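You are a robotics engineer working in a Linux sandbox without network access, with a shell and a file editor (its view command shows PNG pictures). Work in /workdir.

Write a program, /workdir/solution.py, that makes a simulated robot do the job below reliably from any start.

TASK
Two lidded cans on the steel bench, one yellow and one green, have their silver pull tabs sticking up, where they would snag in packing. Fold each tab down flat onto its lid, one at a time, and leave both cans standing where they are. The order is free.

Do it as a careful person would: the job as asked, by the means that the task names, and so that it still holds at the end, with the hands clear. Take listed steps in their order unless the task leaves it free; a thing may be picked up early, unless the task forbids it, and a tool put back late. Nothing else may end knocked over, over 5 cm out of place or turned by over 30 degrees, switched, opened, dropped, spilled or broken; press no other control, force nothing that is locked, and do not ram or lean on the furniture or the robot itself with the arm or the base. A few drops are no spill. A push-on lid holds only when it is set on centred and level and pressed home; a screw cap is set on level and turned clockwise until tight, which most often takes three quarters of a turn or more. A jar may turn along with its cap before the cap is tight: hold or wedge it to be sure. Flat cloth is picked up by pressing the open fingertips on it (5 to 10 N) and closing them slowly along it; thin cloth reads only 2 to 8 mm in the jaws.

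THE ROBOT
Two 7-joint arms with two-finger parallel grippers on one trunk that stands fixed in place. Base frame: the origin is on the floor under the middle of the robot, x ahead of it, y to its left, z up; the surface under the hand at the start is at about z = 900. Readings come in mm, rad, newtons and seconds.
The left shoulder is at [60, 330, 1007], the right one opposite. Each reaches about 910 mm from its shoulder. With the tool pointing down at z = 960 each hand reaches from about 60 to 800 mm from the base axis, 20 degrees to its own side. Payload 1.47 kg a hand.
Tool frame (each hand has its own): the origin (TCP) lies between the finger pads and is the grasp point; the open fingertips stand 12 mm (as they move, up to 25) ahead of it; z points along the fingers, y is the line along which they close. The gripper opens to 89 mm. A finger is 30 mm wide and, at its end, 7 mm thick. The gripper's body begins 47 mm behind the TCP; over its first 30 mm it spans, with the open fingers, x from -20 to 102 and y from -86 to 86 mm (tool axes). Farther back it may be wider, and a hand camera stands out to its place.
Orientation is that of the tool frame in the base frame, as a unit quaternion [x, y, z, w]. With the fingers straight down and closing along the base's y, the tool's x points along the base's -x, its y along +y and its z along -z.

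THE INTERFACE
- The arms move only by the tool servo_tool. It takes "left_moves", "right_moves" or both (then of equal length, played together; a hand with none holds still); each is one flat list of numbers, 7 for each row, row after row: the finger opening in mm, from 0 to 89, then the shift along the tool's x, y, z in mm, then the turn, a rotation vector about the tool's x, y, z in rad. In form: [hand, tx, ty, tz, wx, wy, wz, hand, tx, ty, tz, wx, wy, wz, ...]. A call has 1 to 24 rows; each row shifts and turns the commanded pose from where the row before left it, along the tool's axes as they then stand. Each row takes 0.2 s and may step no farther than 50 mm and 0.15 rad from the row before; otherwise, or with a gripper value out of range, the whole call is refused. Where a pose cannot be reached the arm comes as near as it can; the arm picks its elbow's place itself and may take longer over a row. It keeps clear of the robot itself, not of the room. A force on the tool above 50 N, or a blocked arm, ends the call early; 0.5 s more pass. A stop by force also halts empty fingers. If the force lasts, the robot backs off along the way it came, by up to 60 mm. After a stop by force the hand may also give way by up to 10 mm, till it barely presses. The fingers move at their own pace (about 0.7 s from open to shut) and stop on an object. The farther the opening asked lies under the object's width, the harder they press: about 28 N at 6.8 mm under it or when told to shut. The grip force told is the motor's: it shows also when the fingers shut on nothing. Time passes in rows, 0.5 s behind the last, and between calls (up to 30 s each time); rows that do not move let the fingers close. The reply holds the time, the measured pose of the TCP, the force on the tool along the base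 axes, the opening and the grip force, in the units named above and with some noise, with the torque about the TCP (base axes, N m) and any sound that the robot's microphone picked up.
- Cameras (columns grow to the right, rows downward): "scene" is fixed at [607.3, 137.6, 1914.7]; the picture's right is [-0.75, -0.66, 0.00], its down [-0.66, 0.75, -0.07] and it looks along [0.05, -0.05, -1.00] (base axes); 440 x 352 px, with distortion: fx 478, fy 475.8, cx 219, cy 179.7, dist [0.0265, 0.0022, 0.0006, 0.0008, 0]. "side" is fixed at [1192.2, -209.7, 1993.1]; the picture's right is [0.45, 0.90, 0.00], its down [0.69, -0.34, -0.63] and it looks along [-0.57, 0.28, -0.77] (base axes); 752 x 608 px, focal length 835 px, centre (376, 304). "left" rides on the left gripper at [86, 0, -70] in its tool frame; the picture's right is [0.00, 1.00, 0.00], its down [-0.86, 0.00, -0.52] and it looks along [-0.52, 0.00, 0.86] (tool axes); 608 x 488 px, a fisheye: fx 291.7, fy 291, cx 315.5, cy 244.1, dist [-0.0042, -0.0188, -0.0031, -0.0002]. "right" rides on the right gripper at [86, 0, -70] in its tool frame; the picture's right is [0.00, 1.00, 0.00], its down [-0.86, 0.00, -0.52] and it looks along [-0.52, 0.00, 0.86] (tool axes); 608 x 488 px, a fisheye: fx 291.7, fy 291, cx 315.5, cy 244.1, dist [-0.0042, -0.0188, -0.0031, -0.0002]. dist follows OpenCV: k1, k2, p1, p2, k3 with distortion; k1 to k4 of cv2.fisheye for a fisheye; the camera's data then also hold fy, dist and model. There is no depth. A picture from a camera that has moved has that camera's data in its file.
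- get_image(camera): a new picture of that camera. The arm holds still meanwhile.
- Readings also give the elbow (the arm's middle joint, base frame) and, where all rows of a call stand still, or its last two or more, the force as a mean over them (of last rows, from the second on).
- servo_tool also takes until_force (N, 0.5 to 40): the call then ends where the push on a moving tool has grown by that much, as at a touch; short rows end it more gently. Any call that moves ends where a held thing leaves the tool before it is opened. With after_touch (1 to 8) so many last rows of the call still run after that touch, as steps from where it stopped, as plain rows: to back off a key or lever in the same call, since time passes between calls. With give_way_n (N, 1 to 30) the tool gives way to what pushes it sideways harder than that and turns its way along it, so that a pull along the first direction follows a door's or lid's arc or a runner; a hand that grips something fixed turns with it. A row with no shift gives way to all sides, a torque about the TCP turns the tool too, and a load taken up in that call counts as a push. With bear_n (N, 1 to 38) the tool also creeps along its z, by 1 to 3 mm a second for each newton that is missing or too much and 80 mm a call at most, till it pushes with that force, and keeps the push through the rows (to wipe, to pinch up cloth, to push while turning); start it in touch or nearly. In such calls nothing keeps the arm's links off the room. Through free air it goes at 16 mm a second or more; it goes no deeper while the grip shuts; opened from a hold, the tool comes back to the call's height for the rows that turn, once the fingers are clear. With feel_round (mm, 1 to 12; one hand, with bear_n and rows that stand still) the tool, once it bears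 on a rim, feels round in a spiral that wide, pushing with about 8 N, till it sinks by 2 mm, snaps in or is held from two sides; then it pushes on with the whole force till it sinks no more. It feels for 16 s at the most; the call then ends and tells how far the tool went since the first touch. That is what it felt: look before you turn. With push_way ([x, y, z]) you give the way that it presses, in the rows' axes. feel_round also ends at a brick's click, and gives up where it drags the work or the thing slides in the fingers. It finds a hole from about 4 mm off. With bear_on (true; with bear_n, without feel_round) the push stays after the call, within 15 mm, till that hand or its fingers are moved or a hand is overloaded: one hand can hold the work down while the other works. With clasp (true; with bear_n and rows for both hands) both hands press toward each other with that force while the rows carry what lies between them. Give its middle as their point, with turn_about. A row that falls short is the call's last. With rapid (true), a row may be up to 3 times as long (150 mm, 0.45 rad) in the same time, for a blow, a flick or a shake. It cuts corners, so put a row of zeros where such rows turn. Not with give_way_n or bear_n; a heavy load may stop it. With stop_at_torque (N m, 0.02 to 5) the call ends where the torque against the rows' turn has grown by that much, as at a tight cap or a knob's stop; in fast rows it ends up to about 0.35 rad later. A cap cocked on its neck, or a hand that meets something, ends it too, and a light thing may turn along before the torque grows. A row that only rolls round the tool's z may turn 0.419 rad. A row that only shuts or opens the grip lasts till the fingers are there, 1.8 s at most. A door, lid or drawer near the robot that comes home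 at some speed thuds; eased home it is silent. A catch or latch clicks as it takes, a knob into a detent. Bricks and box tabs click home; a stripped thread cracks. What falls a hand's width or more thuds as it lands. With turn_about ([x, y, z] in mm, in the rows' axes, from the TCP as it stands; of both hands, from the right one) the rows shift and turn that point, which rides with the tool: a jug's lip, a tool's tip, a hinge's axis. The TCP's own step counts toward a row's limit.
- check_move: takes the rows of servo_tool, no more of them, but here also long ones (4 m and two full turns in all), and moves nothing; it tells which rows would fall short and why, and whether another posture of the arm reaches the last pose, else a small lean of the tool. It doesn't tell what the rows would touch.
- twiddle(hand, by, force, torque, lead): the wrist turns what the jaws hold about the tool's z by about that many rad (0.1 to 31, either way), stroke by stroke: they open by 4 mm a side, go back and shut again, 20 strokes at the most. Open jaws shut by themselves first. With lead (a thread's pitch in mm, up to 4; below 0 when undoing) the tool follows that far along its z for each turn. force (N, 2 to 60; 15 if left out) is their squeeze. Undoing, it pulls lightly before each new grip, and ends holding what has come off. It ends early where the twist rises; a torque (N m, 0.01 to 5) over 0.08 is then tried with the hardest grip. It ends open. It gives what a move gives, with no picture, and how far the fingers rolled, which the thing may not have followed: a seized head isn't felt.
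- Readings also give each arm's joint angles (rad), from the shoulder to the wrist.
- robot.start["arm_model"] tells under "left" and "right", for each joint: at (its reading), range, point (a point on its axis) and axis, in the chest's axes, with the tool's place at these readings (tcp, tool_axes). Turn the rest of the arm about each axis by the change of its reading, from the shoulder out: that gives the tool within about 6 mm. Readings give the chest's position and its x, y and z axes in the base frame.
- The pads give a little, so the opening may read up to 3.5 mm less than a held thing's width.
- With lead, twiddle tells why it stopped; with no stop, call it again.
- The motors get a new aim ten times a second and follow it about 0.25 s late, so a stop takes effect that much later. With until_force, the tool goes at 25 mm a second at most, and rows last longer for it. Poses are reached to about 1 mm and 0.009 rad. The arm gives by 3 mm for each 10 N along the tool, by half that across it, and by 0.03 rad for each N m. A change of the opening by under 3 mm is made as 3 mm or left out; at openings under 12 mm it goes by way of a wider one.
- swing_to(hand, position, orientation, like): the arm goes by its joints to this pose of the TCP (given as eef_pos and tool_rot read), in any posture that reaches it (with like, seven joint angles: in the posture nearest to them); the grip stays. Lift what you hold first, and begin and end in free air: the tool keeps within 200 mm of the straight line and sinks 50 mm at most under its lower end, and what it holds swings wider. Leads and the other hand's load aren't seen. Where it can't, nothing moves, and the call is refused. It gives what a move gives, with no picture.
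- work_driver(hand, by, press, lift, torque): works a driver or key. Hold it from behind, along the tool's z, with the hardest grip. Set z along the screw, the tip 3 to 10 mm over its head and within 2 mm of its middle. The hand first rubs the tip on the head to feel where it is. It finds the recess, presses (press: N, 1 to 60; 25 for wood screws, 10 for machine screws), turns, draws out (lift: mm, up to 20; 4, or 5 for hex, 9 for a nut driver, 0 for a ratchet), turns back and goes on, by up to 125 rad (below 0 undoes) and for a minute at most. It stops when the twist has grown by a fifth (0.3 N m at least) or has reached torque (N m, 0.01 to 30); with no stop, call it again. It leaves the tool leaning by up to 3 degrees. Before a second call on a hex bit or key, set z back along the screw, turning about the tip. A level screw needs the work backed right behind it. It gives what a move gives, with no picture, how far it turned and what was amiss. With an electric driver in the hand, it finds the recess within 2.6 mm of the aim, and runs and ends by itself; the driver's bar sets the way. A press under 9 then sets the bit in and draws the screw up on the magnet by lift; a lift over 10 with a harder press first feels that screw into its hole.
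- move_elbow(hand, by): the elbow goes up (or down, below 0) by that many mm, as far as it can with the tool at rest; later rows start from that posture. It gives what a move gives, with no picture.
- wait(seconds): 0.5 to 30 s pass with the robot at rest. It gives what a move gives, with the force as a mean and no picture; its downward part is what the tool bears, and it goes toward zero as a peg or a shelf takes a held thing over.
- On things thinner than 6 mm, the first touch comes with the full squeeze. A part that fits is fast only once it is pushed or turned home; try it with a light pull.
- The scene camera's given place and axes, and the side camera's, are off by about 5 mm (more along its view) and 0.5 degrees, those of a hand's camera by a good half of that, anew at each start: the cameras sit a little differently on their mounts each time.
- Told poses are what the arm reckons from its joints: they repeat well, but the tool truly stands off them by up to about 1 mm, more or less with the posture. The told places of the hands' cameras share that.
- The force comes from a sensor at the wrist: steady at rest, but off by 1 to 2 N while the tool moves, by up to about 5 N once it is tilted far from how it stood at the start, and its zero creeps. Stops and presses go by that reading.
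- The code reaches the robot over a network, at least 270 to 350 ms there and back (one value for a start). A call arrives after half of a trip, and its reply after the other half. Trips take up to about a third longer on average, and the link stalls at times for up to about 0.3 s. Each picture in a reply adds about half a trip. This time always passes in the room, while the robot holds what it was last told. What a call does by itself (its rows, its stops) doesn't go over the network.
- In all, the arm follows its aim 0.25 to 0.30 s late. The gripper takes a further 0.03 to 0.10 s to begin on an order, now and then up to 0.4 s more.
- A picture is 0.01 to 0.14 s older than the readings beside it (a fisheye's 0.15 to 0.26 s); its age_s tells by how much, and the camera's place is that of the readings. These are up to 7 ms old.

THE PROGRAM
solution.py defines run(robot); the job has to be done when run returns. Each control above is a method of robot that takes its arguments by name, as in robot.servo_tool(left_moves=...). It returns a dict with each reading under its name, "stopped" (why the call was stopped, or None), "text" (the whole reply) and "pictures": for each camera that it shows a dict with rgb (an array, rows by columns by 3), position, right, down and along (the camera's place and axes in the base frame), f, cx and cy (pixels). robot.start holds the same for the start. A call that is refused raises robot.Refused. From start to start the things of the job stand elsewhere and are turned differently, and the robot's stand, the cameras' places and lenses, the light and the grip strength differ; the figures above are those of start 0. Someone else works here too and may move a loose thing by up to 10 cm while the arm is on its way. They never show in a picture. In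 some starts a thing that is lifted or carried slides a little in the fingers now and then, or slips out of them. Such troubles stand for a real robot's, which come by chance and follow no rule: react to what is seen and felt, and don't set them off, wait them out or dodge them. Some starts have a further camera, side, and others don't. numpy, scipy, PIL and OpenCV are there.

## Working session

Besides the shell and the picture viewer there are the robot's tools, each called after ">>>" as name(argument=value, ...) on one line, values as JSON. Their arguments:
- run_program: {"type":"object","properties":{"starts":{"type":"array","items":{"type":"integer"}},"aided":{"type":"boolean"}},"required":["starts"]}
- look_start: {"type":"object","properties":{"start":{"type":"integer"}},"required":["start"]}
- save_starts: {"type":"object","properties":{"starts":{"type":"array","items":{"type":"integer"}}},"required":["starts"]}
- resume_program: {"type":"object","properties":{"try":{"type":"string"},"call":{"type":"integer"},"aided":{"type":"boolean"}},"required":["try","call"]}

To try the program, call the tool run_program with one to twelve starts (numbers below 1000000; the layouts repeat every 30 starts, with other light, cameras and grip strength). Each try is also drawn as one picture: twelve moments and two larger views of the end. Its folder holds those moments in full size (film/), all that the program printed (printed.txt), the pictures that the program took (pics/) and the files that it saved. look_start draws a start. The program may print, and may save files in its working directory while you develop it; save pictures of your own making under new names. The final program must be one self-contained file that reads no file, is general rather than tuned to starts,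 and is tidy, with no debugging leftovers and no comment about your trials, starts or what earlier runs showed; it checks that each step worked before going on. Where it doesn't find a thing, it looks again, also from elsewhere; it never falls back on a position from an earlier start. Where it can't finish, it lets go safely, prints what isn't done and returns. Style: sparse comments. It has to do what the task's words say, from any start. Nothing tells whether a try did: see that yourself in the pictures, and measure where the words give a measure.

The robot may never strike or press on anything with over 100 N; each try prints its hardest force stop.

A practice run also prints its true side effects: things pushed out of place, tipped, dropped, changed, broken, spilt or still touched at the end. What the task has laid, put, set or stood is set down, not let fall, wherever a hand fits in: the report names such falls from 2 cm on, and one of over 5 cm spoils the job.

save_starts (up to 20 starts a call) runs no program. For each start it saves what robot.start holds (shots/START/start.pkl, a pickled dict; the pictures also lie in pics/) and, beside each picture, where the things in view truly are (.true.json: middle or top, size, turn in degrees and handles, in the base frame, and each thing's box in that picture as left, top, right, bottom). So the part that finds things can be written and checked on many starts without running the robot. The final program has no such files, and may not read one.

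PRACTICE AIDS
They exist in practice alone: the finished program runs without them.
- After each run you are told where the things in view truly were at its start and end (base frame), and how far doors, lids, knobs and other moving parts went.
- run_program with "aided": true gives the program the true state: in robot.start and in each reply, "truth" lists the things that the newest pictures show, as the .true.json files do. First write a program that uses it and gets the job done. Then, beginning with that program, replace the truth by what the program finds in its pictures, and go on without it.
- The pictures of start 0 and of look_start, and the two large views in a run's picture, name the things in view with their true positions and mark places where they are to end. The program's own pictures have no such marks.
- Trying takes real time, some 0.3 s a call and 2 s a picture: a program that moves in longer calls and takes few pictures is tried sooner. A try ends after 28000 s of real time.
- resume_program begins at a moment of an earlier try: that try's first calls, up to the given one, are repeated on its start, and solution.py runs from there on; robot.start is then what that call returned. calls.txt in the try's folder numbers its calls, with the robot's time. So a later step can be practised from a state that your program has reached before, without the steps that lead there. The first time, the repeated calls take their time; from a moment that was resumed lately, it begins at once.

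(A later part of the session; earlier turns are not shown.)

View /workdir/runs/011_start12000/film.png

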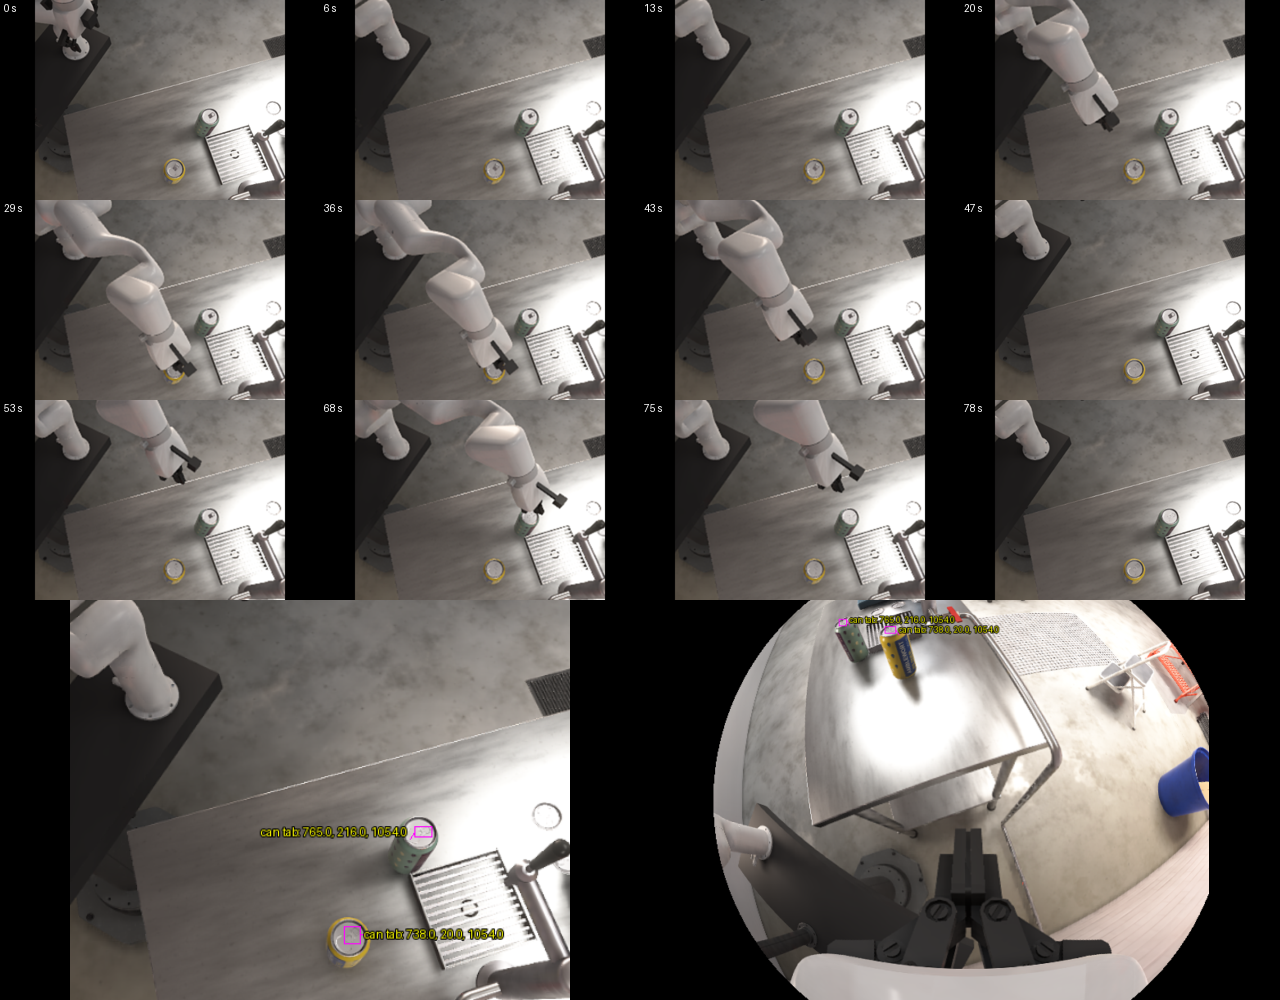

